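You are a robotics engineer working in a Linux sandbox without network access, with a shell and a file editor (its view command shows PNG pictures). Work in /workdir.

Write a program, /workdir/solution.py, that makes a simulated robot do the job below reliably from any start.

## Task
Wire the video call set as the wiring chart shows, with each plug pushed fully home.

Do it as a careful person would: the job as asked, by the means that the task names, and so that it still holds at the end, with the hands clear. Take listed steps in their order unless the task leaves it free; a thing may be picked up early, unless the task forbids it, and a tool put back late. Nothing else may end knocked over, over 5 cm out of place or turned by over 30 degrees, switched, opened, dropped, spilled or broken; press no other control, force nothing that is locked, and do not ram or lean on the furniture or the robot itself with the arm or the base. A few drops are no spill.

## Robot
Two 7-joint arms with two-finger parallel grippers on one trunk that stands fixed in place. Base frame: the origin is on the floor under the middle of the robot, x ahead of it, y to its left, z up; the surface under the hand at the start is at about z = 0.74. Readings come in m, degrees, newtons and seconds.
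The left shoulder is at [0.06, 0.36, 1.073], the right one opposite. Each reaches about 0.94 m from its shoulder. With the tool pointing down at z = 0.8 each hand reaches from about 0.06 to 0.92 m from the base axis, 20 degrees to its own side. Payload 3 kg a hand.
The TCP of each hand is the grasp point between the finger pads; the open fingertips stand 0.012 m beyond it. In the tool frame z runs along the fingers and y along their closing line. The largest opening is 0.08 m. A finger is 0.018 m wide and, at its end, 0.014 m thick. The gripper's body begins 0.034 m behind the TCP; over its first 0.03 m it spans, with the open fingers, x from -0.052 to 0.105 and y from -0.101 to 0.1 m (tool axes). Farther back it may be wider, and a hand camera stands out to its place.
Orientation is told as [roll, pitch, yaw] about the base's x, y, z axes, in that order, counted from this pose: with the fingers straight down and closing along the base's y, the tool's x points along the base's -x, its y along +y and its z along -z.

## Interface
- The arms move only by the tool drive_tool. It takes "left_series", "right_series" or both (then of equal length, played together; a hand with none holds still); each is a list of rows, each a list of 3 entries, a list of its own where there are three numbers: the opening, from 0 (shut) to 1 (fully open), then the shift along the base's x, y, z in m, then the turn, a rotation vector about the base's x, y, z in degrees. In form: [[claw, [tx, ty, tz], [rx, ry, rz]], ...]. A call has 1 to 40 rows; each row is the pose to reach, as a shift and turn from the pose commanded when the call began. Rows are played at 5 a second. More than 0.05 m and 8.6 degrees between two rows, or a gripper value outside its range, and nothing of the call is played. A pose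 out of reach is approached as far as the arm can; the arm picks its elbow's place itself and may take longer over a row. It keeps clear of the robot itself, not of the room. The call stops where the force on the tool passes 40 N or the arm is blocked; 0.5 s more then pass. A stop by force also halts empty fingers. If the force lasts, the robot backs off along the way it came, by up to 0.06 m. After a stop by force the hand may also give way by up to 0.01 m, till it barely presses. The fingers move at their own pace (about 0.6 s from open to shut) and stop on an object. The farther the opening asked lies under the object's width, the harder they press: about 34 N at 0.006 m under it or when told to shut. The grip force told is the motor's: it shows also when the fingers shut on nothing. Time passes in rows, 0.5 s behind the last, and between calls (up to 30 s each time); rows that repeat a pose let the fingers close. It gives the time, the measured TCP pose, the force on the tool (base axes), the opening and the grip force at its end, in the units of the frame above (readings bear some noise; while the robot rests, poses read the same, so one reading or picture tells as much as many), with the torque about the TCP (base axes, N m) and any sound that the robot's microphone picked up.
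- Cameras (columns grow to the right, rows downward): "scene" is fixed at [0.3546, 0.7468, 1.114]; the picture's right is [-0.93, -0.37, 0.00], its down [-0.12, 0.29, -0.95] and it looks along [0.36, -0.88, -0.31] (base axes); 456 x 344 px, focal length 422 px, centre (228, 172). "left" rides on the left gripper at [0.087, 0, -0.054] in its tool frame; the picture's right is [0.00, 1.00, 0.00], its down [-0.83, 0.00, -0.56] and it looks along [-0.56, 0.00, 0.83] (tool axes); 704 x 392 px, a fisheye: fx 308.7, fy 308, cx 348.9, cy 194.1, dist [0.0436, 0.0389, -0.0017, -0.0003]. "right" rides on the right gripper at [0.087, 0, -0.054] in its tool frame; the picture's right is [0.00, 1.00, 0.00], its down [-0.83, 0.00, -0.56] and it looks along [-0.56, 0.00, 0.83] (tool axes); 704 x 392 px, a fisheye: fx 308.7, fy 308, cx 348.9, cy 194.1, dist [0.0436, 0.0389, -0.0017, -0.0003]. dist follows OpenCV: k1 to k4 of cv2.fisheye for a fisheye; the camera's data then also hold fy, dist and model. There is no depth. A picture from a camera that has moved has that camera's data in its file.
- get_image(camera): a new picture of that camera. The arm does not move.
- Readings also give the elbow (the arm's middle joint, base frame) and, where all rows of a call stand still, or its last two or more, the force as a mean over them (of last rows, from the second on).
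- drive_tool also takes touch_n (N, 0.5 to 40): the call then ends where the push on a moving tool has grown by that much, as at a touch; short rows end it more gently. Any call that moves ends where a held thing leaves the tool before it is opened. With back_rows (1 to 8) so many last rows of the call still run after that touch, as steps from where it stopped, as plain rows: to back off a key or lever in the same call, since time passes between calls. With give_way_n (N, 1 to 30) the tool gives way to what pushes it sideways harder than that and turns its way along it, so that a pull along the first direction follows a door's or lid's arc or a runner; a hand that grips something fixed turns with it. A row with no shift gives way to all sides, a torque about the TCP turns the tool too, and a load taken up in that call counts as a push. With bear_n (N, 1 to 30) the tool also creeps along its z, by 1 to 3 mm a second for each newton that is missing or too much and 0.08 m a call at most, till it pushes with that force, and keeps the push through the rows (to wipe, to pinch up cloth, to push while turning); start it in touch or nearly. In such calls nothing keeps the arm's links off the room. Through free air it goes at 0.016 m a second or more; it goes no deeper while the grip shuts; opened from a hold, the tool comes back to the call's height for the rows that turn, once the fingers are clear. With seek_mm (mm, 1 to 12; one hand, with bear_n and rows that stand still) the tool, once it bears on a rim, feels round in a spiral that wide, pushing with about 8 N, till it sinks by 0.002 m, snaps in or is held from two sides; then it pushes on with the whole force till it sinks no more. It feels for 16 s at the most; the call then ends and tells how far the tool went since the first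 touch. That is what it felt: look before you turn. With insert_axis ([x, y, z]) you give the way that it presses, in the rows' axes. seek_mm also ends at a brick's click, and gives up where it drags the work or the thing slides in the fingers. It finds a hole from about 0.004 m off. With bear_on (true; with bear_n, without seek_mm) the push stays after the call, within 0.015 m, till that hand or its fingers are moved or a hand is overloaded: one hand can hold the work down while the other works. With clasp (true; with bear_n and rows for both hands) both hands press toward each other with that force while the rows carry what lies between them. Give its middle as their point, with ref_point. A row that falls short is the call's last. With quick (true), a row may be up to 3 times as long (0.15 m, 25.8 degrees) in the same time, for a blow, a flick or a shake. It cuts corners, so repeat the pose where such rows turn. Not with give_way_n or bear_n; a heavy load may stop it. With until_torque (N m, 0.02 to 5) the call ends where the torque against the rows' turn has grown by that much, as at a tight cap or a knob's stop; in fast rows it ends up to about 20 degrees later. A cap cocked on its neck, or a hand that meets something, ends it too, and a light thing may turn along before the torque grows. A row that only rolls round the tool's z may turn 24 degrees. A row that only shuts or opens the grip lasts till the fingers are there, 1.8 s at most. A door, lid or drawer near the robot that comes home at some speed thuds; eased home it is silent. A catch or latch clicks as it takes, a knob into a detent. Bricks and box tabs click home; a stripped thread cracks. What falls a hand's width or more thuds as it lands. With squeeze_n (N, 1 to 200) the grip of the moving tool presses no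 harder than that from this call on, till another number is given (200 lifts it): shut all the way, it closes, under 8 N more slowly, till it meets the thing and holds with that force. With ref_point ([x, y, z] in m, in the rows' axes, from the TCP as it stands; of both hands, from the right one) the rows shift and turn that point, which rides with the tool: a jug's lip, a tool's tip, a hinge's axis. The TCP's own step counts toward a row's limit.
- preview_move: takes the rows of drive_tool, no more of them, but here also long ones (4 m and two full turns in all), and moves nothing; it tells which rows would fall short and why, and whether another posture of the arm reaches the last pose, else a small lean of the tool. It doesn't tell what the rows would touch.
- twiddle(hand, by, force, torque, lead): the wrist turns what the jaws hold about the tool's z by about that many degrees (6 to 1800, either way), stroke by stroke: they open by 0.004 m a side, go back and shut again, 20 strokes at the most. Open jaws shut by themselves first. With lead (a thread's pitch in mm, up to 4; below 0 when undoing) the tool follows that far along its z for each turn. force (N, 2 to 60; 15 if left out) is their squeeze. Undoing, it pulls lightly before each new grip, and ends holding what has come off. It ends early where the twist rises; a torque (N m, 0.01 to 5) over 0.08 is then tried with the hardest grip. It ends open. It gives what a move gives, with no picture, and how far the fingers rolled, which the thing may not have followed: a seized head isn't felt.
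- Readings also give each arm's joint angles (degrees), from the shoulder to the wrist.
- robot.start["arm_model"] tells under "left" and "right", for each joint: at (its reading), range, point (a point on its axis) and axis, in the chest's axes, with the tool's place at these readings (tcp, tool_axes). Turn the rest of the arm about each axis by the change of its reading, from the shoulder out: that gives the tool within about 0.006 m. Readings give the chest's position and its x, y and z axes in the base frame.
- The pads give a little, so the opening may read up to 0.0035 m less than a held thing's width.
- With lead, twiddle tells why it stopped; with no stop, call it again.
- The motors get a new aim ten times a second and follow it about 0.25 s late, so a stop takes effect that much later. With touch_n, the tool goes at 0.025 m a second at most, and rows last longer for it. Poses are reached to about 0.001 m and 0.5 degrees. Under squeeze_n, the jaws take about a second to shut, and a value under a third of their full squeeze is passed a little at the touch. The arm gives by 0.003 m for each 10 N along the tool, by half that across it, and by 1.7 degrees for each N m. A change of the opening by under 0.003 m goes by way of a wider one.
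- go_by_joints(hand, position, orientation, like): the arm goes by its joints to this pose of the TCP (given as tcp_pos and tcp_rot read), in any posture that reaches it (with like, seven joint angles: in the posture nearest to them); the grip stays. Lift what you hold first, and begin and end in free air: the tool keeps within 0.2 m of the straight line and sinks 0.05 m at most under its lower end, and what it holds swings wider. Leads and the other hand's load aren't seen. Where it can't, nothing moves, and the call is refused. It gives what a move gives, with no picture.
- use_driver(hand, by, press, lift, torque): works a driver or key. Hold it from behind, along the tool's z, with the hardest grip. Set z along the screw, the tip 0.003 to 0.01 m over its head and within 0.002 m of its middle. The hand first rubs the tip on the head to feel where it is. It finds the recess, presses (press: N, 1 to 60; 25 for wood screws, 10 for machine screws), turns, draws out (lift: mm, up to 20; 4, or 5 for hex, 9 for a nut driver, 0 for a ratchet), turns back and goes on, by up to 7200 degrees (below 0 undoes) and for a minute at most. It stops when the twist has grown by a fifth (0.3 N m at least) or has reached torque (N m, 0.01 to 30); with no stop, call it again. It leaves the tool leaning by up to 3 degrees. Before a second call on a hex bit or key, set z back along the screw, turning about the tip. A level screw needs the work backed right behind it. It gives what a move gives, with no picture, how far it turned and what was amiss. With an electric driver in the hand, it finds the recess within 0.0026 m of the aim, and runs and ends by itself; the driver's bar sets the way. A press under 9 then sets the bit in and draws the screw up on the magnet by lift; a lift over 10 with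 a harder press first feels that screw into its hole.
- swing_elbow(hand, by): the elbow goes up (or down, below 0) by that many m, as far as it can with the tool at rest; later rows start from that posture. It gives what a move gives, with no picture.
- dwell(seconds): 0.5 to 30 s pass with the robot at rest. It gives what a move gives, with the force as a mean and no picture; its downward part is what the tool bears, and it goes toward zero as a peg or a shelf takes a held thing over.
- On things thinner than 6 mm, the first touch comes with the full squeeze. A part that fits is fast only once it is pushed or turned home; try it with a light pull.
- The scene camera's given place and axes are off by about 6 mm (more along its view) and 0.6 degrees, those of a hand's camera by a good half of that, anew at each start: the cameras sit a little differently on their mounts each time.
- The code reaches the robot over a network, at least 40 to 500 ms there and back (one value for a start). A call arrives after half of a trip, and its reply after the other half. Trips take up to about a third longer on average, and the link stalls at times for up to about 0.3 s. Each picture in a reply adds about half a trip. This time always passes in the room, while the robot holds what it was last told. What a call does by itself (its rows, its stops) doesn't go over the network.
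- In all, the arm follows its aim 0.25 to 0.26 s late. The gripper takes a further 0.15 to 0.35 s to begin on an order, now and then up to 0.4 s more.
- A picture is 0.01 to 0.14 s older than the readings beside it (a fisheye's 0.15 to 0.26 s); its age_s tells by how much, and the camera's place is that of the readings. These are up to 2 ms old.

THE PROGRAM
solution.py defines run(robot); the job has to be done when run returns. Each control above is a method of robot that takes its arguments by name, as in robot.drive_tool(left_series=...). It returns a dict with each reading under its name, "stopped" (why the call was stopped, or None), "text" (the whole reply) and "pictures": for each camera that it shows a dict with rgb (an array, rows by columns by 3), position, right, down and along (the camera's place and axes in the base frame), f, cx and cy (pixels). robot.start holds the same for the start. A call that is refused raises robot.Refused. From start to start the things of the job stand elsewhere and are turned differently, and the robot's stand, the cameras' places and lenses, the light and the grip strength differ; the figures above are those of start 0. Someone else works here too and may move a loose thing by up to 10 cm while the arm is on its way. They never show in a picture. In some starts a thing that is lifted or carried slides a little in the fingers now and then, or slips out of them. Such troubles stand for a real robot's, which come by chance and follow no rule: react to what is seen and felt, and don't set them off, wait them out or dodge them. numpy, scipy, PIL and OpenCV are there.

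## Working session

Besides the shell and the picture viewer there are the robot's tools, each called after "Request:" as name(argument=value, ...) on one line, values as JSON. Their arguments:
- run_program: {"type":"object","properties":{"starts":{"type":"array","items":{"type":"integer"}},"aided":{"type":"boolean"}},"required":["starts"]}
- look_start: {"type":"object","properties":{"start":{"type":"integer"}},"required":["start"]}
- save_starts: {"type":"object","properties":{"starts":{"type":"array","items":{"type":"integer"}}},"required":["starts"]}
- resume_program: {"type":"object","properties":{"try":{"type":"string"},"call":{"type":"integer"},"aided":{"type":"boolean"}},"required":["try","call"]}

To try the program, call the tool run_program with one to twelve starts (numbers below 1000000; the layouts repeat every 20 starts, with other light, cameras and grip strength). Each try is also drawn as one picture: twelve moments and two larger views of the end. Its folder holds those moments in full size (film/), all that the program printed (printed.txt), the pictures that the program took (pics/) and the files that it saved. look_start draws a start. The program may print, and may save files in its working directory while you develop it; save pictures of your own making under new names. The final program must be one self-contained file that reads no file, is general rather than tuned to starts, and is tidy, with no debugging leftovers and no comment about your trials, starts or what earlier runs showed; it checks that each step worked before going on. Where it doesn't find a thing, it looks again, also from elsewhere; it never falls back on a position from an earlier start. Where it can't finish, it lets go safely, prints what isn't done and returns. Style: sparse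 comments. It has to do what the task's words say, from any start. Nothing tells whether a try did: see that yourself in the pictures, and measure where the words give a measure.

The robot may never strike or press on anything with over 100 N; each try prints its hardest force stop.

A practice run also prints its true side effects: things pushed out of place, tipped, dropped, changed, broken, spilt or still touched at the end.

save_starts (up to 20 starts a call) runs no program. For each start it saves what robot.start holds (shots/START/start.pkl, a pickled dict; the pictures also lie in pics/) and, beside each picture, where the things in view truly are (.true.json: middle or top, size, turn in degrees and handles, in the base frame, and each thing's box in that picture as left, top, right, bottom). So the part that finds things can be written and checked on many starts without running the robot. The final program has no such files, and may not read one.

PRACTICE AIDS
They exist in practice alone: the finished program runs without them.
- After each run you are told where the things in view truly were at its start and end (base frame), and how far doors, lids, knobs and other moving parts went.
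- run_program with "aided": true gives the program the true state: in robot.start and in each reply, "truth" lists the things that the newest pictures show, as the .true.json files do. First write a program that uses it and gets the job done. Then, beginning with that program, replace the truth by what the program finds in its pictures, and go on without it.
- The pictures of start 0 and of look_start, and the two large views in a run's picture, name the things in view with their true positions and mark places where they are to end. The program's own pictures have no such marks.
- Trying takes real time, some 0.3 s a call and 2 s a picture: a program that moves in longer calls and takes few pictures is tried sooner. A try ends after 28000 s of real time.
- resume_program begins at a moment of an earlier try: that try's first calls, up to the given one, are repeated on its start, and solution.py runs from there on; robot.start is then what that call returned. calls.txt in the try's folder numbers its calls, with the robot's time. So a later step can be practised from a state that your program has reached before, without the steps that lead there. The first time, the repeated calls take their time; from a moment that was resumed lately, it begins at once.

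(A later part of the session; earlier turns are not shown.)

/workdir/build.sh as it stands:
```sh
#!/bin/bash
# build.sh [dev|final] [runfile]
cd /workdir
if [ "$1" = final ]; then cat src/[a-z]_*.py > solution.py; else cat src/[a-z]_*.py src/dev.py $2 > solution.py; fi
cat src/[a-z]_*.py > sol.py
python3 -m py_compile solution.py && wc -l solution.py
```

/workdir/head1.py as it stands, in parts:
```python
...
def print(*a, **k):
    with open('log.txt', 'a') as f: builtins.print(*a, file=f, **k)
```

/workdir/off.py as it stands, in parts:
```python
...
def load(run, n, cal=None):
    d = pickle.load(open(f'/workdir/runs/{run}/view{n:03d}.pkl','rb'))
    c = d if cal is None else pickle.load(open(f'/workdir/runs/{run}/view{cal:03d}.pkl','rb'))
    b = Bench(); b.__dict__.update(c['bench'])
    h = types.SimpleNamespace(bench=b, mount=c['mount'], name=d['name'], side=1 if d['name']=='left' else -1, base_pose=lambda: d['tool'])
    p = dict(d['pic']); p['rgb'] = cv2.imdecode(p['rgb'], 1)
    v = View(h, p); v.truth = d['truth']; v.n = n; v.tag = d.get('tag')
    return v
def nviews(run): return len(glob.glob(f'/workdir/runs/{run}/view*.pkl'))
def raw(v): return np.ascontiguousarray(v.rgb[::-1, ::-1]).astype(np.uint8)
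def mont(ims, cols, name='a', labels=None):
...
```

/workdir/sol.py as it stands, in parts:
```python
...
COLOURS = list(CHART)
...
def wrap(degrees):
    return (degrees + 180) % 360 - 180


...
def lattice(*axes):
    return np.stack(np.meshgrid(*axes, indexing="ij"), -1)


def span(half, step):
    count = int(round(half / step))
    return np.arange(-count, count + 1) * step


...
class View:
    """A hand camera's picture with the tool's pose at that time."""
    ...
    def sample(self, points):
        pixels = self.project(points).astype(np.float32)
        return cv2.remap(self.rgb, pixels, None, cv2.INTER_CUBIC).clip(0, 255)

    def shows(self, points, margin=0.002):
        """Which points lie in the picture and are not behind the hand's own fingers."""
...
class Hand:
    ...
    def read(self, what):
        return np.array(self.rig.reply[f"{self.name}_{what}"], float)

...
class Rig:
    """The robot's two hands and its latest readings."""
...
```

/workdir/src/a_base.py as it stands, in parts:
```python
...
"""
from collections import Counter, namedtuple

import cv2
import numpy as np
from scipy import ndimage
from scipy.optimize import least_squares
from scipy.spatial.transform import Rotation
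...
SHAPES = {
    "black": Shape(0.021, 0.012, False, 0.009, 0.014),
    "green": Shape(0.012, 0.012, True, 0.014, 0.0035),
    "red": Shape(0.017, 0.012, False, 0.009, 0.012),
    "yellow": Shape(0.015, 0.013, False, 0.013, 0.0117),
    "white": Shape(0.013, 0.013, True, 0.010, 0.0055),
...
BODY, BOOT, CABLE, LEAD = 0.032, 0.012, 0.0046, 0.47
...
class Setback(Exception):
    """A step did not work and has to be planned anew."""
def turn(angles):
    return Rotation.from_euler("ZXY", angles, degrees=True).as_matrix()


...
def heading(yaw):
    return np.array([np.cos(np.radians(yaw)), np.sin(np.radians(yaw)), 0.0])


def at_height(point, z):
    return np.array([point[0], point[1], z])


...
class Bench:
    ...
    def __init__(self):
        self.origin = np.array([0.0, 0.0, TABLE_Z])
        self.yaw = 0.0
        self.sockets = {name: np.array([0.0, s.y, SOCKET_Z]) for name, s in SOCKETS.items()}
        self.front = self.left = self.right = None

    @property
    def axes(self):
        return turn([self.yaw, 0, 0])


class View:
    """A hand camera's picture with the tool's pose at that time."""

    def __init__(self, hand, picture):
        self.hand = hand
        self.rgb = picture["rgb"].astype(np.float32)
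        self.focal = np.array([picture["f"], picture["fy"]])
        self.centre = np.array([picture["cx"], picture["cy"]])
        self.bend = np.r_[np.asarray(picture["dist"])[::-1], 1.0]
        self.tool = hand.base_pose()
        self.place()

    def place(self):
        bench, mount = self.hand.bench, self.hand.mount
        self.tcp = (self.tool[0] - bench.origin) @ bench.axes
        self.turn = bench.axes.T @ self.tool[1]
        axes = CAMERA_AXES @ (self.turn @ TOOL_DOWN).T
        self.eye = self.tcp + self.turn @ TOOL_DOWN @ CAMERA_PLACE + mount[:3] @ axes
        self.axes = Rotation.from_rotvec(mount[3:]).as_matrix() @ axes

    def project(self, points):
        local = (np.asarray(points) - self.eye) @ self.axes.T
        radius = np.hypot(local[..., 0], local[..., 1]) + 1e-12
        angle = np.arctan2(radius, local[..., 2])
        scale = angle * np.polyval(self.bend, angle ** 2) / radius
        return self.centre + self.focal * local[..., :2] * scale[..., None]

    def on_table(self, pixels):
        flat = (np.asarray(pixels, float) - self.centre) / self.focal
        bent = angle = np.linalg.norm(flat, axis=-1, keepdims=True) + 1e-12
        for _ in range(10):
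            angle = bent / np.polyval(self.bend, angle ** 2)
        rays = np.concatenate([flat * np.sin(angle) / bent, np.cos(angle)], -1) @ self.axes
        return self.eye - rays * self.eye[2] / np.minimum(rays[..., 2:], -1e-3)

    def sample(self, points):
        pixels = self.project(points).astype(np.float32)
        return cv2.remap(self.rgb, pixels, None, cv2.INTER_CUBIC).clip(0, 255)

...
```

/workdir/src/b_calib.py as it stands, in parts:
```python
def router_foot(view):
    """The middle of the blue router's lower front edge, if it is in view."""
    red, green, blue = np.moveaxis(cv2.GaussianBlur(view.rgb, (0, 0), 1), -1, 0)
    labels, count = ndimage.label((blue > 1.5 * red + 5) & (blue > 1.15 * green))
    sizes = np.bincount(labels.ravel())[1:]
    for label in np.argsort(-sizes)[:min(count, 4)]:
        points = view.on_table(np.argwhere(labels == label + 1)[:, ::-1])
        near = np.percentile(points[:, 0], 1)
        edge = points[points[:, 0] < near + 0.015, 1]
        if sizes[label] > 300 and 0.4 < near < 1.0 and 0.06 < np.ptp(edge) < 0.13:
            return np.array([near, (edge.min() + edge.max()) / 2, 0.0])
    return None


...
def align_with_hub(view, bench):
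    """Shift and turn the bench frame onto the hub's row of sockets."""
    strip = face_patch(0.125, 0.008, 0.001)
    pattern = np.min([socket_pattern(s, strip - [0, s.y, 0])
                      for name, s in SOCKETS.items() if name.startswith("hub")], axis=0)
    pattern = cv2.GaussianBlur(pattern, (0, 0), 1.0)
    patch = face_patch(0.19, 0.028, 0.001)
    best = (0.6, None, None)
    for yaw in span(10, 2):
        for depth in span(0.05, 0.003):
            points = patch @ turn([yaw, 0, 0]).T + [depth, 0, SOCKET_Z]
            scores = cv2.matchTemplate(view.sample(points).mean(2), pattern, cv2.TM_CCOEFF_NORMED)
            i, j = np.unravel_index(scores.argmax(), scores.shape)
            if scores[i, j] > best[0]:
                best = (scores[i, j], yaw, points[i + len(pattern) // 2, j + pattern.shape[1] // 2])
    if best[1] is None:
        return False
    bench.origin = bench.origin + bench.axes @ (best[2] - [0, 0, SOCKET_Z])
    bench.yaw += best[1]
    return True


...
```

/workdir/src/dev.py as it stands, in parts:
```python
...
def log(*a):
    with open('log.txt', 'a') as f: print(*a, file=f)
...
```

View /workdir/v/a.png

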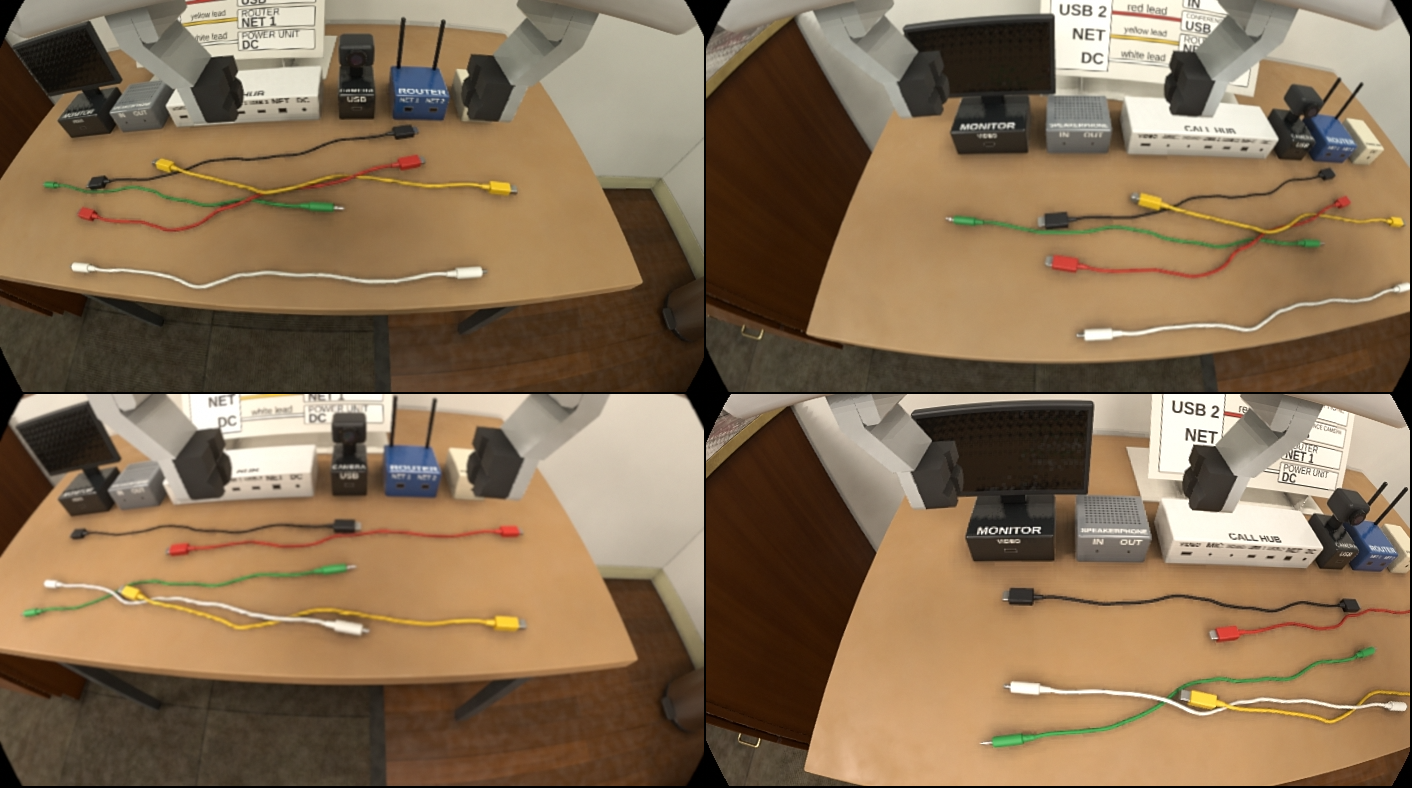

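```bash
cd /workdir && python3 - <<'EOF'
import re
s=open('src/b_calib.py').read()
old=s[s.index('    red, green, blue = np.moveaxis'):s.index('    sizes = np.bincount')]
new='''    red, green, blue = np.moveaxis(cv2.GaussianBlur(view.rgb, (0, 0), 1), -1, 0)
    labels, count = ndimage.label((blue > 1.15 * red + 4) & (blue > 1.2 * green + 2))
'''
open('src/b_calib.py','w').write(s.replace(old,new))
EOF
python3 -c "
from off import *
import json
ims=[]
for s in range(20):
    st=pickle.load(open(f'shots/{s}/start.pkl','rb'))
    rig=Rig(types.SimpleNamespace(start=st))
    out=[]
    for h in rig.hands[::-1]:
        v=View(h,st['pictures'][h.name]); out.append(router_foot(v))
    v=View(rig.right,st['pictures']['right'])
    f=out[0]; f0=np.array([round((f[0]-.7477-.005)/.05)*.05+.7477,f[1],0])
    cols=[np.median(v.sample(f0+d+lattice([0.],span(.03,.005),[0.])[0]).reshape(-1,3),0).round() for d in ([0,0,.012],[.04,0,.052],[0,.5,.015])]
    print(s,out,cols)
"
```

```text
0 [array([ 0.8001, -0.2881,  0.    ]), array([ 0.8022, -0.3027,  0.    ])] [array([40., 52., 75.], dtype=float32), array([ 68.,  94., 139.], dtype=float32), array([93., 89., 83.], dtype=float32)]
1 [array([ 0.7507, -0.2955,  0.    ]), None] [array([37., 38., 59.], dtype=float32), array([ 54.,  70., 100.], dtype=float32), array([89., 80., 74.], dtype=float32)]
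2 [array([ 0.8106, -0.2919,  0.    ]), array([ 0.8152, -0.309 ,  0.    ])] [array([26., 33., 48.], dtype=float32), array([51., 69., 95.], dtype=float32), array([67., 62., 55.], dtype=float32)]
3 [array([ 0.754 , -0.1944,  0.    ]), array([ 0.7543, -0.2238,  0.    ])] [array([32., 39., 59.], dtype=float32), array([ 55.,  79., 119.], dtype=float32), array([84., 80., 73.], dtype=float32)]
4 [array([ 0.7518, -0.2925,  0.    ]), array([ 0.7586, -0.2977,  0.    ])] [array([32., 44., 72.], dtype=float32), array([ 59.,  83., 130.], dtype=float32), array([95., 91., 89.], dtype=float32)]
5 [array([ 0.8108, -0.3481,  0.    ]), array([ 0.8056, -0.3584,  0.    ])] [array([44., 50., 72.], dtype=float32), array([ 78., 113., 166.], dtype=float32), array([103., 100.,  94.], dtype=float32)]
6 [array([ 0.75  , -0.3913,  0.    ]), array([ 0.7542, -0.4052,  0.    ])] [array([44., 55., 74.], dtype=float32), array([ 69.,  92., 128.], dtype=float32), array([90., 85., 76.], dtype=float32)]
7 [array([ 0.7587, -0.3432,  0.    ]), array([ 0.7554, -0.3478,  0.    ])] [array([48., 57., 86.], dtype=float32), array([ 75., 104., 158.], dtype=float32), array([108., 103.,  98.], dtype=float32)]
8 [array([ 0.7075, -0.34  ,  0.    ]), None] [array([48., 45., 49.], dtype=float32), array([ 66.,  83., 111.], dtype=float32), array([153., 123.,  89.], dtype=float32)]
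9 [array([ 0.7587, -0.2897,  0.    ]), array([ 0.7614, -0.3099,  0.    ])] [array([46., 48., 59.], dtype=float32), array([ 65.,  89., 129.], dtype=float32), array([95., 89., 79.], dtype=float32)]
10 [array([ 0.7549, -0.3503,  0.    ]), array([ 0.7594, -0.3468,  0.    ])] [array([39., 49., 74.], dtype=float32), array([ 69.,  93., 139.], dtype=float32), array([108.,  99.,  92.], dtype=float32)]
11 [array([ 0.8027, -0.2926,  0.    ]), array([ 0.8015, -0.31  ,  0.    ])] [array([44., 53., 75.], dtype=float32), array([ 69.,  93., 133.], dtype=float32), array([99., 90., 79.], dtype=float32)]
12 [array([ 0.808 , -0.2945,  0.    ]), None] [array([37., 41., 53.], dtype=float32), array([ 57.,  86., 133.], dtype=float32), array([72., 69., 62.], dtype=float32)]
13 [array([ 0.7464, -0.3449,  0.    ]), array([ 0.7556, -0.3641,  0.    ])] [array([37., 44., 65.], dtype=float32), array([ 54.,  74., 108.], dtype=float32), array([104.,  98.,  91.], dtype=float32)]
14 [array([ 0.8037, -0.3462,  0.    ]), array([ 0.8149, -0.3552,  0.    ])] [array([35., 47., 76.], dtype=float32), array([ 61.,  83., 131.], dtype=float32), array([87., 83., 83.], dtype=float32)]
15 [array([ 0.7007, -0.1965,  0.    ]), array([ 0.7083, -0.2019,  0.    ])] [array([34., 39., 58.], dtype=float32), array([43., 60., 94.], dtype=float32), array([74., 66., 60.], dtype=float32)]
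16 [array([ 0.8111, -0.3448,  0.    ]), array([ 0.8041, -0.3624,  0.    ])] [array([46., 55., 80.], dtype=float32), array([ 85., 105., 145.], dtype=float32), array([107.,  97.,  89.], dtype=float32)]
17 [array([ 0.8023, -0.2841,  0.    ]), array([ 0.8194, -0.3175,  0.    ])] [array([34., 44., 66.], dtype=float32), array([ 59.,  83., 126.], dtype=float32), array([89., 84., 80.], dtype=float32)]
18 [array([ 0.6994, -0.2444,  0.    ]), array([ 0.7041, -0.2523,  0.    ])] [array([32., 42., 65.], dtype=float32), array([ 52.,  78., 122.], dtype=float32), array([81., 81., 79.], dtype=float32)]
19 [array([ 0.7444, -0.1938,  0.    ]), array([ 0.7547, -0.2064,  0.    ])] [array([57., 64., 89.], dtype=float32), array([ 66.,  91., 140.], dtype=float32), array([127., 120., 115.], dtype=float32)]
```

```bash
cd /workdir && sed -i 's/for depth in span(0.05, 0.003):/for depth in np.arange(-0.13, 0.04, 0.003):/' src/b_calib.py && python3 -c "
from off import *
import time
for s in (6,16):
    v=load(f'007_start{s}',1); t=time.time(); print(align_with_hub(v,v.hand.bench), v.hand.bench.origin, v.hand.bench.yaw, time.time()-t)
ims=[]
for s in (1,4,5,8,15,18):
    row=[]
    for n in (15,16):
        v=load(f'007_start{s}',n)
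        ys=np.arange(.65,0,-.0017) if n==15 else np.arange(0,-.65,-.0017)
        P=lattice(np.arange(.02,-.35,-.0017),ys,[.004])[:,:,0]
        row.append(v.sample(P)*(.4+.6*v.shows(P)[...,None]))
    ims.append(np.hstack(row))
mont(ims,2)
"
```

```text
True [ 0.7481 -0.0906  0.737 ] 0.0 1.9095180034637451
True [ 0.7956 -0.047   0.738 ] 0.0 1.5533578395843506
```

View /workdir/v/a.png

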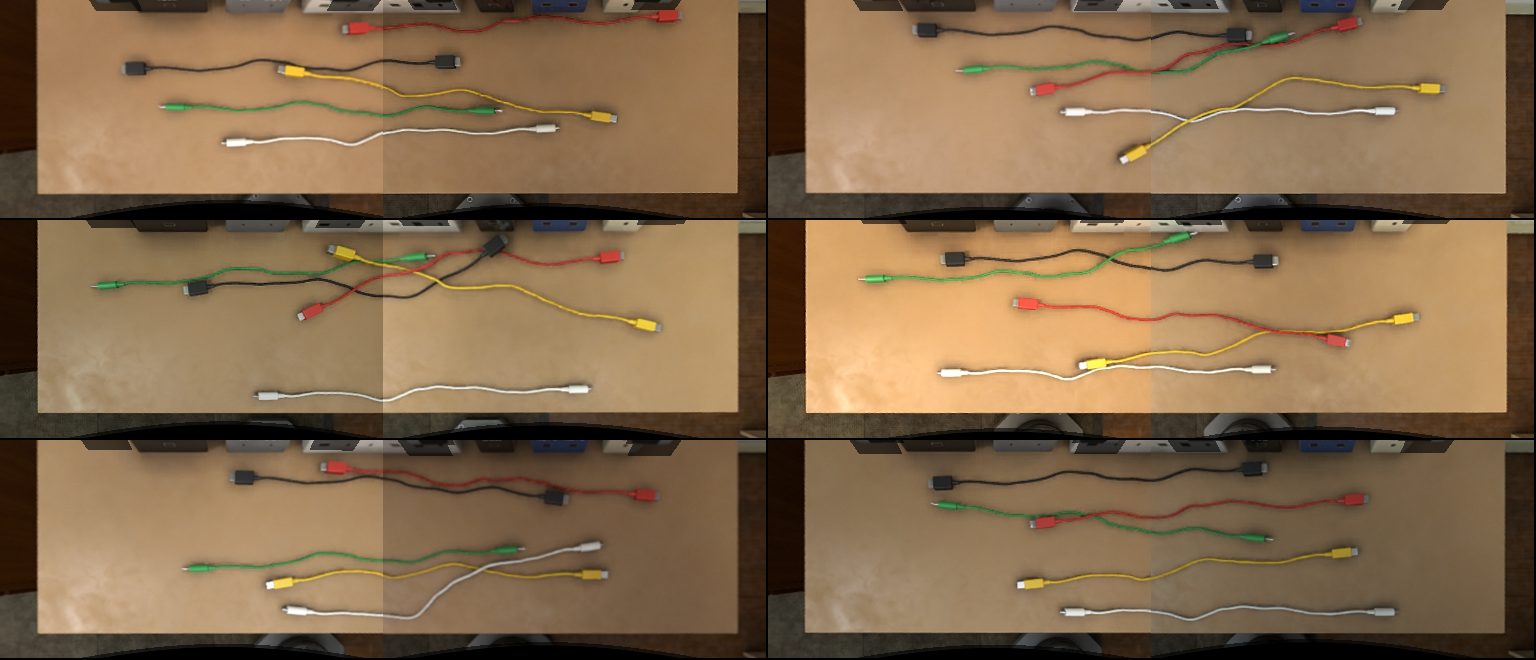

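```bash
cd /workdir && cat >> off.py <<'EOF'
def true_plugs(v):
    out=[]
    b=v.hand.bench
    for t in v.truth:
        if 'plug' in t['name']:
            c=t['name'].split()[0]
            out.append((c,(np.array(t['centre'])-b.origin)@b.axes, wrap(t['yaw']+90-b.yaw), t))
    return out
EOF
python3 -c "
from off import *
print(load('007_start1',17).truth[:3])
F={c:[] for c in COLOURS}; T=[]
for s in (1,4,5,8,15,18):
    r=f'007_start{s}'
    for n in range(15,nviews(r)+1):
        v=load(r,n)
        for c,p,yaw,t in true_plugs(v):
            if v.shows(p,.01) and np.linalg.norm(p-v.eye)<(.5 if n<17 else .25):
                P=p+lattice(span(.05,.002),span(.05,.002),[0])[:,:,0]
                m=v.shows(P)&(P[...,0]<-.003)&(P[...,0]>-.3)
                tab=np.median(v.sample(P)[m],0); T.append(tab)
                col=np.median(v.sample(p+lattice(span(.003,.001),span(.003,.001),[0.002])[:,:,0]).reshape(-1,3),0)
                F[c].append(np.r_[np.log((col+5)/(tab+5)),col])
print('table',np.percentile(T,[0,10,50,90,100],0))
for c in F:
    f=np.array(F[c]); g=np.c_[f[:,:3].mean(1),f[:,0]-f[:,1],f[:,1]-f[:,2],f[:,3:]]
    print(c,len(f)); print(np.percentile(g,[0,5,50,95,100],0).round(2))
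mont([raw(load(f'007_start{s}',n)) for s,n in ((5,17),(5,21),(8,20),(8,26),(4,25),(18,20))],2)
"
```

```text
[{'name': 'black lead', 'centre': [0.658, 0.163, 0.743], 'corners': [[0.653, 0.399, 0.746], [0.653, 0.399, 0.746], [0.662, -0.071, 0.746], [0.662, -0.071, 0.746]], 'top_z': 0.746}, {'name': 'black plug', 'centre': [0.663, -0.098, 0.746], 'size': [0.021, 0.012, 0.053], 'yaw': -179.0, 'tilt': 90, 'foot_top_z': [0.74, 0.752]}, {'name': 'black plug', 'centre': [0.652, 0.425, 0.746], 'size': [0.021, 0.012, 0.053], 'yaw': 1.0, 'tilt': 90, 'foot_top_z': [0.74, 0.752]}]
table [[ 84.0017  66.4003  42.864 ]
 [103.9609  83.1787  57.5452]
 [140.2903 108.9478  77.4018]
 [176.0499 141.6713 100.973 ]
 [245.6431 189.9961 129.6992]]
black 47
[[ -0.94  -0.27  -0.34  27.27  28.17  28.67]
 [ -0.89  -0.26  -0.34  28.05  28.75  28.9 ]
 [ -0.77  -0.22  -0.32  42.81  42.37  42.32]
 [ -0.47  -0.17  -0.28  68.9   65.29  63.46]
 [ -0.12  -0.1   -0.21 108.01 111.91 107.84]]
green 50
[[ -0.64  -1.12   0.1   39.77  99.63  54.42]
 [ -0.28  -1.07   0.14  44.58 106.07  56.88]
 [ -0.13  -0.93   0.19  64.63 142.99  82.81]
 [  0.05  -0.82   0.25  95.06 184.34 103.75]
 [  0.13  -0.76   0.33 115.59 206.85 115.46]]
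red 43
[[ -0.36   0.57  -0.25 133.33  41.13  36.12]
 [ -0.34   0.63  -0.24 135.47  44.26  38.06]
 [ -0.27   0.81  -0.22 170.49  58.22  48.91]
 [ -0.15   0.86  -0.17 251.38  88.81  72.73]
 [ -0.05   0.86  -0.16 254.72  92.39  75.91]]
yellow 49
[[ -0.1   -0.25   0.27 154.83 123.76  28.68]
 [  0.01  -0.1    0.33 158.27 133.8   30.09]
 [  0.08  -0.03   0.91 210.23 173.7   47.  ]
 [  0.26  -0.01   1.05 254.68 222.93  98.22]
 [  0.32  -0.01   1.08 255.   252.36 117.77]]
white 53
[[  0.27  -0.27  -0.43 140.98 142.08 135.88]
 [  0.34  -0.24  -0.33 158.75 162.18 159.01]
 [  0.63  -0.22  -0.28 215.44 212.19 204.08]
 [  0.71  -0.18  -0.18 254.99 254.49 248.9 ]
 [  0.77  -0.15  -0.16 255.   255.   254.07]]
```

View /workdir/v/a.png

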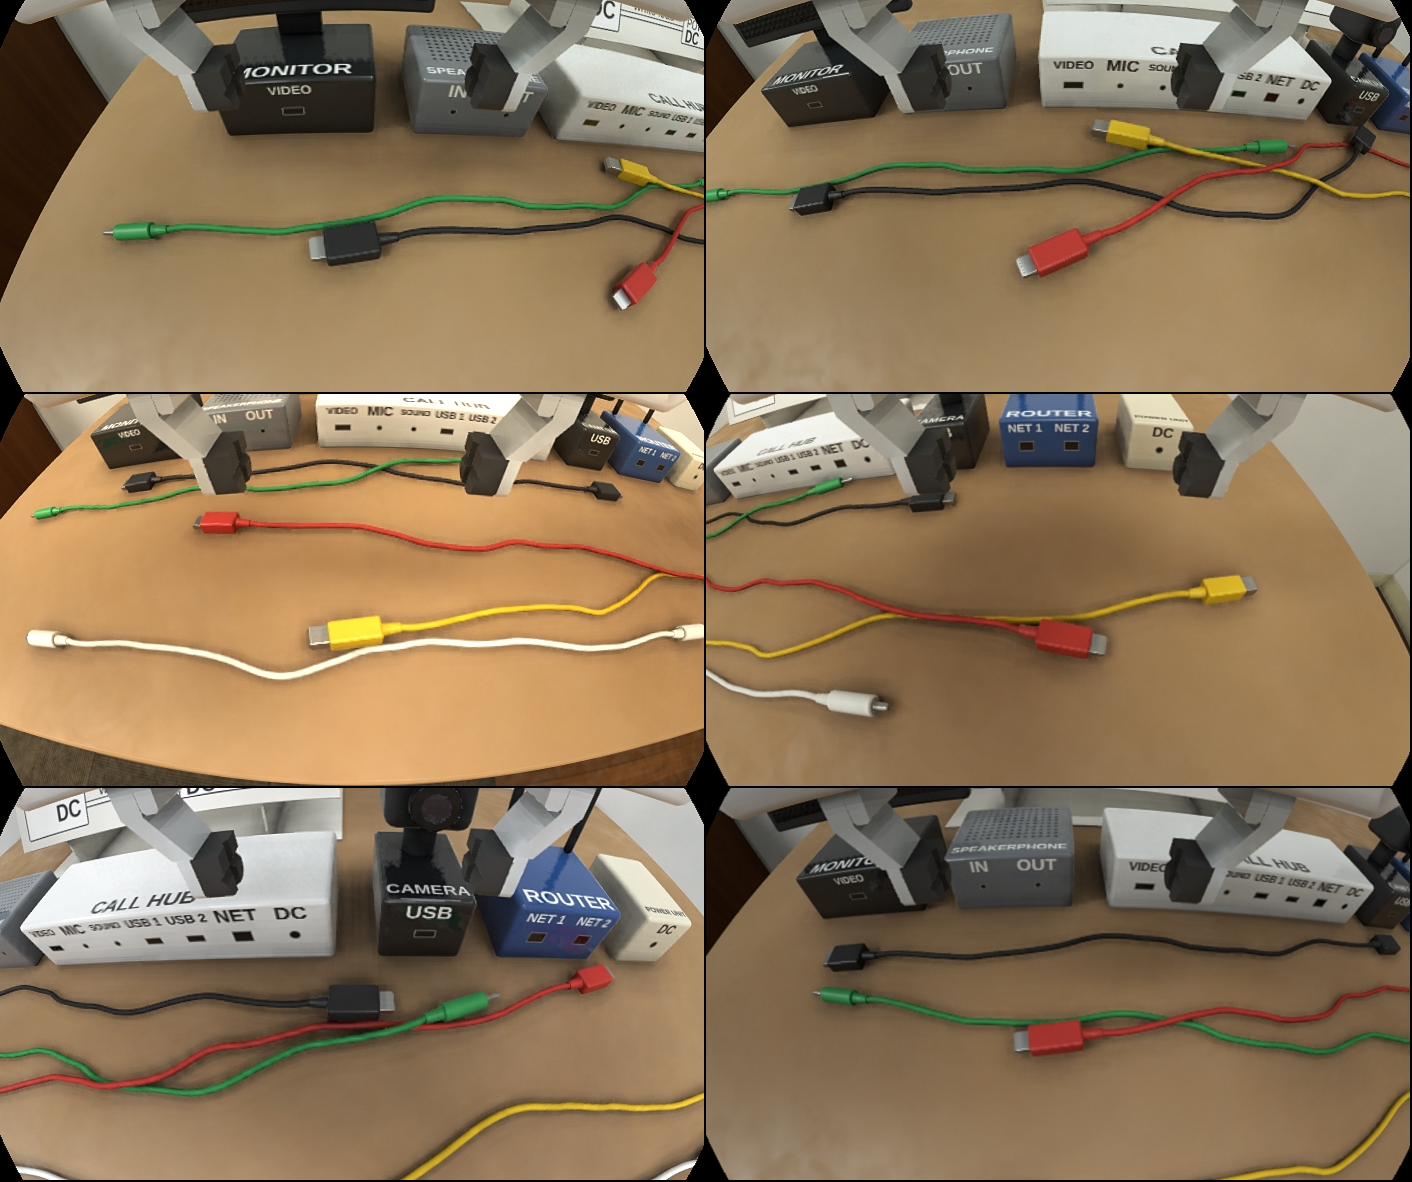

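```bash
cd /workdir && python3 -c "
import pickle
st=pickle.load(open('shots/0/start.pkl','rb'))
for h in ('left','right'):
    m=st['arm_model'][h]
    print(h, m.keys() if hasattr(m,'keys') else type(m))
    for j in m['joints']: print(j)
print([k for k in st if k not in ('pictures','arm_model','text')])
"; grep -h -E " -1[12]\.[0-9 ]\] err" runs/007_start*/log.txt | sed -e 's/err.*J/J/' | awk 'NR%2==1' | head -24
```

```text
left dict_keys(['at', 'range', 'point', 'axis', 'slides', 'tcp', 'tool_axes'])
  . 68.4 l [-0.0956  0.4205  0.0596] [ 90.9   0.  -12. ] J [-27  36  22 114 -42  38 117]    
  . 106.8 l [-0.2199  0.2522  0.0622] [ 91.9   0.2 -11.7] J [ 37  22 -22 138  -7  25 115]    
  . 143.6 r [-0.1975 -0.2803  0.062 ] [-87.8  -0.1 -11.8] J [ 36  24 -23 135  -5  25 108]    
  . 68.2 l [-0.2223  0.1764  0.062 ] [100.1   0.  -11.9] J [ 67  24 -48 148  18  23 104]    
  . 107.8 r [-0.159  -0.3561  0.0601] [-81.    0.  -11.8] J [ 46  25 -29 137   0  23 100]    
  . 71.7 l [-0.2242  0.2035  0.0618] [ 95.9  -0.1 -12. ] J [ 69  24 -47 148  17  23 104]    
  . 98.7 r [-0.1456 -0.187   0.0605] [-96.    0.  -11.9] J [ 69  37 -41 122  23  38 110]    
  . 56.4 l [-0.0985  0.3073  0.0612] [ 95.1  -0.1 -12.1] J [  5  33   1 115 -21  36 119]    
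  . 80.3 l [-0.1691  0.1353  0.0607] [ 90.2  -0.2 -12.1] J [ 90  67 -68 115  63  58  80]    
  . 65.1 l [-0.0956  0.3167  0.0608] [ 98.9   0.  -12.3] J [ 14  41  -5 100 -12  44 118]    
  . 95.8 l [-0.2783  0.1995  0.062 ] [ 91.1  -0.1 -11.6] J [ 67  30 -38 132  16  31 108]    
  . 61.4 l [-0.2225  0.1011  0.0617] [ 98.1   0.1 -12.1] J [ 94  43 -53 126  39  44 111]    
  . 90.6 r [-0.1839 -0.3142  0.0599] [-101.9   -0.2  -12.1] J [ 30  20 -25 143  -8  23 115]    Traceback (most recent call last):
  File "<string>", line 7, in <module>
    for j in m['joints']: print(j)
             ~^^^^^^^^^^
KeyError: 'joints'
```

```bash
cd /workdir && python3 -c "
import pickle
st=pickle.load(open('shots/0/start.pkl','rb'))
for h in ('left','right'):
    m=st['arm_model'][h]
    for k in m: print(h,k,m[k])
print([k for k in st if k not in ('pictures','arm_model','text')])
"; grep -B4 -A5 "80.3 l" runs/007_start*/log.txt | cut -c1-220
```

```text
left at [9.09, 11.78, 6.53, 113.15, -1.62, 55.15, 16.41]
left range [[-164.0, 164.0], [-99.0, 99.0], [-164.0, 164.0], [6.0, 174.0], [-164.0, 164.0], [-33.0, 179.0], [-209.0, 119.0]]
left point [[0.06, 0.36, 0.0], [0.06, 0.36, 0.0], [0.1237, 0.3498, 0.3093], [0.2015, 0.3279, 0.2926], [0.5496, 0.2278, 0.1409], [0.5496, 0.2278, 0.1409], [0.6341, 0.203, 0.0339]]
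left axis [[0.0, 0.0, -1.0], [0.1579, 0.9874, 0.0], [-0.2016, 0.0323, -0.9789], [0.2668, 0.9635, -0.0232], [-0.7873, 0.2318, 0.5714], [0.2824, 0.9593, 0.0001], [0.0, -0.0001, 1.0]]
left slides [False, False, False, False, False, False, False]
left tcp [0.6341, 0.203, -0.0661]
left tool_axes [[-1.0, 0.0, 0.0], [0.0, 1.0, 0.0001], [0.0, 0.0001, -1.0]]
right at [6.23, -0.22, 4.49, 128.81, 0.02, 51.41, 10.72]
right range [[-164.0, 164.0], [-99.0, 99.0], [-164.0, 164.0], [6.0, 174.0], [-164.0, 164.0], [-33.0, 179.0], [-209.0, 119.0]]
right point [[0.06, -0.36, 0.0], [0.06, -0.36, 0.0], [0.0588, -0.3601, 0.316], [0.1398, -0.3448, 0.3163], [0.4853, -0.2794, 0.1413], [0.4853, -0.2794, 0.1413], [0.5718, -0.263, 0.0343]]
right axis [[0.0, 0.0, 1.0], [-0.1085, 0.9941, 0.0], [-0.0039, -0.0004, 1.0], [-0.1861, 0.9825, -0.0003], [0.768, 0.1453, -0.6238], [-0.1859, 0.9826, 0.0], [-0.0001, 0.0, -1.0]]
right slides [False, False, False, False, False, False, False]
right tcp [0.5718, -0.263, -0.0657]
right tool_axes [[-1.0, 0.0001, 0.0001], [0.0001, 1.0, 0.0], [-0.0001, 0.0, -1.0]]
['stopped', 'time_s', 'left_tcp_pos', 'left_tcp_rot', 'left_ft_force', 'left_wrist_torque', 'left_finger_gap', 'left_grasp_force', 'left_joint angles', 'left_elbow', 'right_tcp_pos', 'right_tcp_rot', 'right_ft_force', 'right_wrist_torque', 'right_finger_gap', 'right_grasp_force', 'right_joint angles', 'right_elbow', 'chest position', 'chest axes']
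runs/007_start4/log.txt-  . view 22 left
runs/007_start4/log.txt-  . 74.2 l [-0.2389  0.0294  0.1204] [-0.2  0.  -0.1] err [ 0.3 -0.7 -0.4] F [-0.3, -0.2, 0.5] gap 0.0497 J [ 99  44 -65 123  54  50   0]    
runs/007_start4/log.txt-  . 76.0 l [-0.1591  0.1298  0.1197] [0.2 0.  0. ] err [ 0.1 -0.2 -0.3] F [0.0, 0.8, 0.4] gap 0.0801 J [ 83  46 -63 118  54  52 -11]    
runs/007_start4/log.txt-  . view 23 left
runs/007_start4/log.txt:  . 80.3 l [-0.1691  0.1353  0.0607] [ 90.2  -0.2 -12.1] err [ 0.1  0.3 -0.1] F [0.7, 0.4, 1.3] gap 0.0499 J [ 90  67 -68 115  63  58  80]    
runs/007_start4/log.txt-  . view 24 left
runs/007_start4/log.txt-  . 84.2 l [-0.1692  0.13    0.119 ] [-0.3  0.1 -0.1] err [ 0.   0.  -0.8] F [0.1, 0.3, -0.5] gap 0.0499 J [ 85  45 -64 120  55  51 -12]    
runs/007_start4/log.txt-  . 86.9 l [-0.1987  0.4514  0.2788] [ 0.1 -0.   0.1] err [ 1.3  1.4 -1.2] F [-0.9, -0.3, 0.2] gap 0.0499 J [  84   30 -101  130   34   61  -37]    
runs/007_start4/log.txt-  . 89.9 r [-0.0521 -0.1465  0.1186] [-0.1  0.   0. ] err [-2.1 -1.5 -1.4] F [-0.7, -0.1, 0.2] gap 0.0802 J [-11  43  35  97 -31  50  37]    
runs/007_start4/log.txt-  . view 25 right
```

```bash
cd /workdir && cat > src/c_sight.py <<'EOF'


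# Typical looks against the table's wood: logarithms of brightness, red/green and green/blue.
LOOKS = {
    "black": [(-0.85, -0.22, -0.32), (-1.35, -0.10, -0.15), (-0.45, -0.22, -0.32)],
    "green": [(-0.13, -0.90, 0.19), (-0.65, -0.70, 0.25)],
    "red": [(-0.27, 0.78, -0.22), (-0.75, 0.80, -0.10)],
    "yellow": [(0.08, -0.03, 0.90), (-0.40, 0.05, 0.90), (0.30, -0.17, 0.45)],
    "white": [(0.63, -0.22, -0.28), (0.15, -0.17, -0.22)],
    "table": [(0.0, 0.0, 0.0), (-0.55, 0.05, 0.05)],
}
SHADING = np.array([[1 / 3, 1, 0], [1 / 3, -1, 1], [1 / 3, 0, -1]], np.float32)


def colour_scores(view):
    """For each pixel and lead, from -1 (surely something else) to 1 (surely that colour)."""
    looks = np.log(view.rgb + 5) @ SHADING
    height, width = looks.shape[:2]
    ground = view.on_table(lattice(np.arange(height), np.arange(width))[..., ::-1])
    seen = view.shows(ground, 0.0005)
    table = seen & (ground[..., 0] < 0) & view.bench.holds(ground, 0.005)
    if table.sum() < 2000:
        raise Setback("too little of the table is in view")
    looks -= np.median(looks[table], axis=0)
    wood = (table & (abs(looks) < [0.7, 0.1, 0.1]).all(-1)).astype(np.float32)
    sums = cv2.blur(cv2.blur(np.dstack([looks * wood[..., None], wood]), (61, 61)), (61, 61))
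    looks -= sums[..., :3] / (sums[..., 3:] + 0.02)
    distances = np.stack([np.min([np.linalg.norm((looks - np.float32(look)) * np.float32([0.55, 1, 1]), axis=-1)
                                  for look in samples], axis=0) for samples in LOOKS.values()], -1)
    ranked = np.sort(distances, -1)
    rival = np.where(distances == ranked[..., :1], ranked[..., 1:2], ranked[..., :1])
    scores = (2.5 * (rival - distances) / (rival + distances)).clip(-1, 1)
    return scores[..., :-1] * seen[..., None]


class Plug:
    """A plug's pose: the middle of its body, with its own x toward the metal tip."""

    def __init__(self, colour, place, axes, score=0.0):
        self.colour, self.place, self.axes, self.score = colour, np.asarray(place, float), axes, score
        self.shape = SHAPES[colour]

    @property
    def yaw(self):
        return np.degrees(np.arctan2(self.axes[1, 0], self.axes[0, 0]))

    def point(self, local):
        return self.place + np.asarray(local) @ self.axes.T

    def moved(self, change):
        """This plug shifted along its own axes, then yawed and pitched."""
        return Plug(self.colour, self.point(change[:3]), self.axes @ turn([change[3], 0, change[4]]))

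    def solids(self):
        """Corners of the body and of the boot behind it, in the plug's own axes."""
        angle = np.radians(np.arange(11.25, 360, 22.5))
        ring = np.stack([0 * angle, np.cos(angle), np.sin(angle)], -1)
        half = np.array([0, self.shape.width, self.shape.height]) / 2
        section = ring * half if self.shape.round else np.sign(ring) * (half - 0.0018) + ring * 0.0018
        end = np.array([BODY / 2 - 0.0003, 0, 0])
        return [np.r_[section + end, section - end], np.r_[ring * 0.004 - end, ring * 0.0027 - end - [BOOT, 0, 0]]]

    def outlines(self, view):
        return [cv2.convexHull(view.project(self.point(solid)).astype(np.float32))[:, 0] for solid in self.solids()]


def sum_within(row_sums, outline):
    sides = np.roll(outline, -1, 0) - outline
    points = outline[:, None] + sides[:, None] * np.linspace(1 / 32, 31 / 32, 16)[:, None]
    values = ndimage.map_coordinates(row_sums, [points[..., 1], points[..., 0] - 0.5], order=1, mode="nearest")
    return values.mean(1) @ sides[:, 1]


def fit_plug(guess, views, doubt):
    """Move the guess, by about as much as the doubt allows, till its outline fills the colour in all views."""
    index = COLOURS.index(guess.colour)
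    evidence = []
    for view in views:
        covered = np.delete(view.scores, index, -1).max(-1).clip(0, 1)
        area = sum(map(cv2.contourArea, guess.outlines(view)))
        evidence.append((view, np.cumsum(view.scores[..., index] * (1 - 0.6 * covered), 1), area))

    def filled(plug, power):
        return sum(sum_within(sums, outline) / area ** power
                   for view, sums, area in evidence for outline in plug.outlines(view))

    best = minimize(lambda x: 0.25 * x @ x - filled(guess.moved(x * doubt), 0.5), np.zeros(5),
                    method="L-BFGS-B", options={"eps": 0.004, "maxiter": 40})
    plug = guess.moved(best.x * doubt)
    plug.score = filled(plug, 1) / len(views)
    return plug


class Chart:
    """What lies where on the table, seen from straight above."""

    def __init__(self, views, step):
        bench = views[0].bench
        self.step = step
        self.points = lattice(np.arange(bench.front - 0.03, 0.02, step),
                              np.arange(bench.right - 0.03, bench.left + 0.03, step), [0.005])[:, :, 0]
        self.colours = np.zeros(self.points.shape[:2] + (len(COLOURS),), np.float32)
        nearest = np.full(self.points.shape[:2], np.inf)
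        for view in views:
            distance = np.linalg.norm(self.points - view.eye, axis=-1)
            better = view.shows(self.points) & (distance < np.minimum(nearest, 2.6 * view.eye[2]))
            pixels = view.project(self.points).astype(np.float32)
            self.colours[better] = cv2.remap(view.scores, pixels, None, cv2.INTER_LINEAR)[better] / 2 + 0.5
            nearest[better] = distance[better]
        self.seen = np.isfinite(nearest)
        self.colours[~bench.holds(self.points, 0.003) | (self.points[..., 0] > -0.005)] *= [0, 1, 1, 1, 0]

    def read(self, layer, points):
        cells = (np.asarray(points)[..., :2] - self.points[0, 0, :2]) / self.step
        return ndimage.map_coordinates(layer, np.moveaxis(cells, -1, 0), order=0, mode="nearest")

    def layer(self, colour):
        return self.colours[..., COLOURS.index(colour)]

    def plugs(self, colour):
        """The likeliest plugs of a lead, best first."""
        shape, layer = SHAPES[colour], np.ascontiguousarray(self.layer(colour))
        patch = lattice(span(0.026, self.step), span(0.026, self.step), [0.0])[:, :, 0]
        yaws, scores = np.arange(0, 180, 7.5), []
        for yaw in yaws:
            along, across, _ = np.moveaxis(abs(patch @ turn([yaw, 0, 0])), -1, 0)
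            outside = np.maximum(along - BODY / 2, across - shape.width / 2)
            body, rim = outside < 0, (outside > 0.003) & (outside < 0.007) & (across > 0.005)
            scores.append(cv2.filter2D(layer, -1, body / body.sum() - 0.6 * rim / rim.sum()))
        best, found = np.max(scores, 0), []
        while len(found) < 4 and best.max() > 0.5:
            i, j = np.unravel_index(best.argmax(), best.shape)
            yaw = yaws[np.argmax([score[i, j] for score in scores])]
            place = at_height(self.points[i, j], shape.height / 2)
            ways = [Plug(colour, place, turn([yaw + flip, 0, 0]), best[i, j]) for flip in (0, 180)]
            found.append(max(ways, key=self.tail_share))
            best[np.linalg.norm(self.points - place, axis=-1) < 0.03] = 0
        return found

    def tail_share(self, plug):
        """How much of the stretch behind the plug shows its boot and cable."""
        back, spread = np.moveaxis(lattice(np.arange(0.003, 0.036, 0.001), span(0.4, 0.04)), -1, 0)
        fan = np.stack([-BODY / 2 - back, spread * (back + 0.003), 0 * back], -1)
        return self.read(self.layer(plug.colour), plug.point(fan)).max(1).mean()

    def cable(self, plug, length):
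        """Places and yaws along the cable, from the plug's boot backward."""
        layer = np.maximum(self.layer(plug.colour), 0.3 * self.colours.max(-1))
        place, yaw = plug.point([-BODY / 2 - BOOT, 0, 0]), plug.yaw
        ahead = lattice(-np.arange(0.002, 0.018, 0.001), span(0.002, 0.001), [0.0])
        trace = []
        for _ in range(int(length / 0.005)):
            share, yaw = max((self.read(layer, place + ahead @ turn([yaw + bend, 0, 0]).T).mean() - abs(bend) / 600,
                              yaw + bend) for bend in span(28, 4))
            if share < 0.25:
                break
            place = at_height(place - 0.005 * heading(yaw), CABLE / 2)
            trace.append((place, yaw, share))
        return trace


def measure_table(bench, views):
    """Find the table's front and side edges as the sharpest steps in brightness."""
    def edge(view, points, steps):
        profile = np.median(np.log(view.sample(points).mean(-1) + 20), axis=1)
        change = abs(ndimage.gaussian_filter1d(profile, 2, order=1))
        return steps[np.argmax(change * ndimage.minimum_filter1d(view.shows(points).mean(1) > 0.7, 9))]

    outward, backward = np.arange(0.46, 0.8, 0.002), -np.arange(0.2, 0.5, 0.002)
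    bench.left, bench.right = [
        edge(view, lattice([-0.2, -0.17, -0.14, -0.11, -0.08], side * outward, [0.0])[:, :, 0].swapaxes(0, 1),
             side * outward) for view, side in zip(views, (1, -1))]
    bench.front = min(edge(view, lattice(backward, view.eye[1] + span(0.2, 0.01), [0.0])[:, :, 0], backward)
                      for view in views)
EOF
python3 - <<'EOF'
s=open('/workdir/src/a_base.py').read()
s=s.replace("from collections import Counter, namedtuple\n","from collections import Counter, namedtuple\nfrom functools import cached_property\n")
s=s.replace("import least_squares","import least_squares, minimize")
s=s.replace("""        self.front = self.left = self.right = None
""","""        self.front, self.left, self.right = -np.inf, np.inf, -np.inf
""")
s=s.replace("""        return turn([self.yaw, 0, 0])

""","""        return turn([self.yaw, 0, 0])

    def holds(self, points, margin):
        x, y = points[..., 0], points[..., 1]
        return (x > self.front + margin) & (y < self.left - margin) & (y > self.right + margin)

""",1)
s=s.replace("""        self.hand = hand
        self.rgb""","""        self.hand, self.bench = hand, hand.bench
        self.rgb""")
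s=s.replace("bench, mount = self.hand.bench, self.hand.mount","bench, mount = self.bench, self.hand.mount")
s=s.replace("""    def sample(self, points):""","""    @cached_property
    def scores(self):
        return colour_scores(self)

    def sample(self, points):""")
open('/workdir/src/a_base.py','w').write(s)
s=open('/workdir/src/c_sight.py').read().replace('class Chart:','class TableMap:')
open('/workdir/src/c_sight.py','w').write(s)
s=open('/workdir/off.py').read()
s=s.replace("    h = types","    if b.front is None or not np.isfinite(b.front): b.front, b.left, b.right = -.308, .587, -.603\n    h = types")
s+='''
PAL=np.array([[0,0,0],[0,200,0],[255,0,0],[255,220,0],[255,255,255]],float)
def paint(c):
    return c@PAL+(1-c.sum(-1,keepdims=True)).clip(0,1)*np.array([90,110,160])
def drawplug(im,v,p,k=1,col=(255,0,255),off=(0,0)):
    for o in p.outlines(v): cv2.polylines(im,[(((o+.5-off)*k-.5)*16).astype(np.int32)],True,col,1,cv2.LINE_AA,4)
def crop(v,p,half=50,k=3,others=()):
    c=np.round(v.project(p.place)).astype(int)-half
    M=np.float32([[1,0,-c[0]],[0,1,-c[1]]])
    out=[]
    for src in (v.rgb,paint(v.scores/2+.5).astype(np.float32)):
        im=cv2.resize(cv2.warpAffine(src,M,(2*half,2*half)),None,fx=k,fy=k,interpolation=cv2.INTER_CUBIC).clip(0,255).astype(np.uint8)
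        for q in others: drawplug(im,v,q,k,(0,255,255),c)
        drawplug(im,v,p,k,off=c); out.append(im[::-1,::-1])
    return out
def tplug(c,p,yaw):
    return Plug(c,p+heading(yaw)*(BOOT-SHAPES[c].tip)/2,turn([yaw,0,0]))
'''
open('/workdir/off.py','w').write(s)
EOF
cat > e1.py <<'EOF'
from off import *
import time
ims=[]
for s in (1,4,5,8,15,18):
    vs=[load(f'007_start{s}',n) for n in (15,16)]
    b=vs[0].bench; measure_table(b,vs); t=time.time()
    m=TableMap(vs,.0015); t1=time.time()-t
    T=[tplug(c,p,y) for v in vs for c,p,y,_ in true_plugs(v)]
    out=[]
    for c in COLOURS:
        for p in m.plugs(c):
            q=min((q for q in T if q.colour==c),key=lambda q:np.linalg.norm(q.place-p.place))
            out.append(f"{c[0]}{p.score:.2f}/{np.linalg.norm(q.place-p.place)*1e3:.0f}/{wrap(q.yaw-p.yaw):.0f}")
    print(s,round(b.front,3),round(b.left,3),round(b.right,3),round(t1,1),round(time.time()-t,1),*out)
    ims.append(paint(m.colours)[::-1,::-1])
mont(ims,2)
EOF
python3 e1.py
```

```text
1 -0.31 0.592 -0.606 0.8 2.2 b0.96/1/1 b0.94/2/1 g0.95/2/-1 g0.94/2/-1 g0.53/32/-1 g0.50/31/-1 r0.99/1/2 r0.98/3/2 y0.98/1/-0 y0.97/2/-0 w0.97/1/2 w0.97/1/2 w0.54/30/-5 w0.51/226/-20
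4 -0.31 0.592 -0.606 0.7 2.1 b0.97/1/-1 b0.96/1/-0 g0.98/2/3 g0.95/2/-3 g0.53/32/-5 r0.99/1/-2 r0.95/3/2 y0.99/2/-3 y0.97/6/-2 y0.51/28/4 w0.99/2/-0 w0.98/1/-0 w0.57/32/-173 w0.56/29/-173
5 -0.308 0.59 -0.608 0.6 2.0 b0.96/1/2 b0.95/7/-1 g0.96/2/-2 g0.96/1/-2 g0.57/32/178 g0.54/29/-2 r0.99/3/-1 r0.97/2/3 y0.99/2/2 y0.89/3/-2 y0.56/33/6 y0.51/64/171 w0.97/1/1 w0.96/2/1 w0.55/30/-171
8 -0.308 0.59 -0.608 0.7 1.8 b0.96/2/1 b0.96/2/2 g0.98/3/2 g0.94/1/3 g0.59/32/-5 g0.54/30/-4 r0.98/0/-5 r0.95/1/3 y0.99/2/1 y0.98/4/1 w0.98/1/1 w0.97/1/1 w0.54/190/-119 w0.51/29/-171
15 -0.31 0.592 -0.606 0.6 1.9 b0.96/1/-2 b0.95/1/-8 g0.95/0/-3 g0.92/1/2 g0.50/31/-3 r0.99/1/0 r0.97/2/-5 y0.98/1/-0 y0.98/4/2 w0.99/2/1 w0.98/2/2 w0.64/29/-179 w0.55/31/2
18 -0.31 0.592 -0.604 0.7 1.9 b0.96/2/3 b0.96/3/-5 g0.97/0/-6 g0.96/3/-6 g0.53/30/-6 g0.51/33/-6 r0.99/2/3 r0.98/2/-1 y0.98/1/-2 y0.98/1/-2 w0.98/1/-0 w0.98/2/-0 w0.56/29/7 w0.51/31/-8
```

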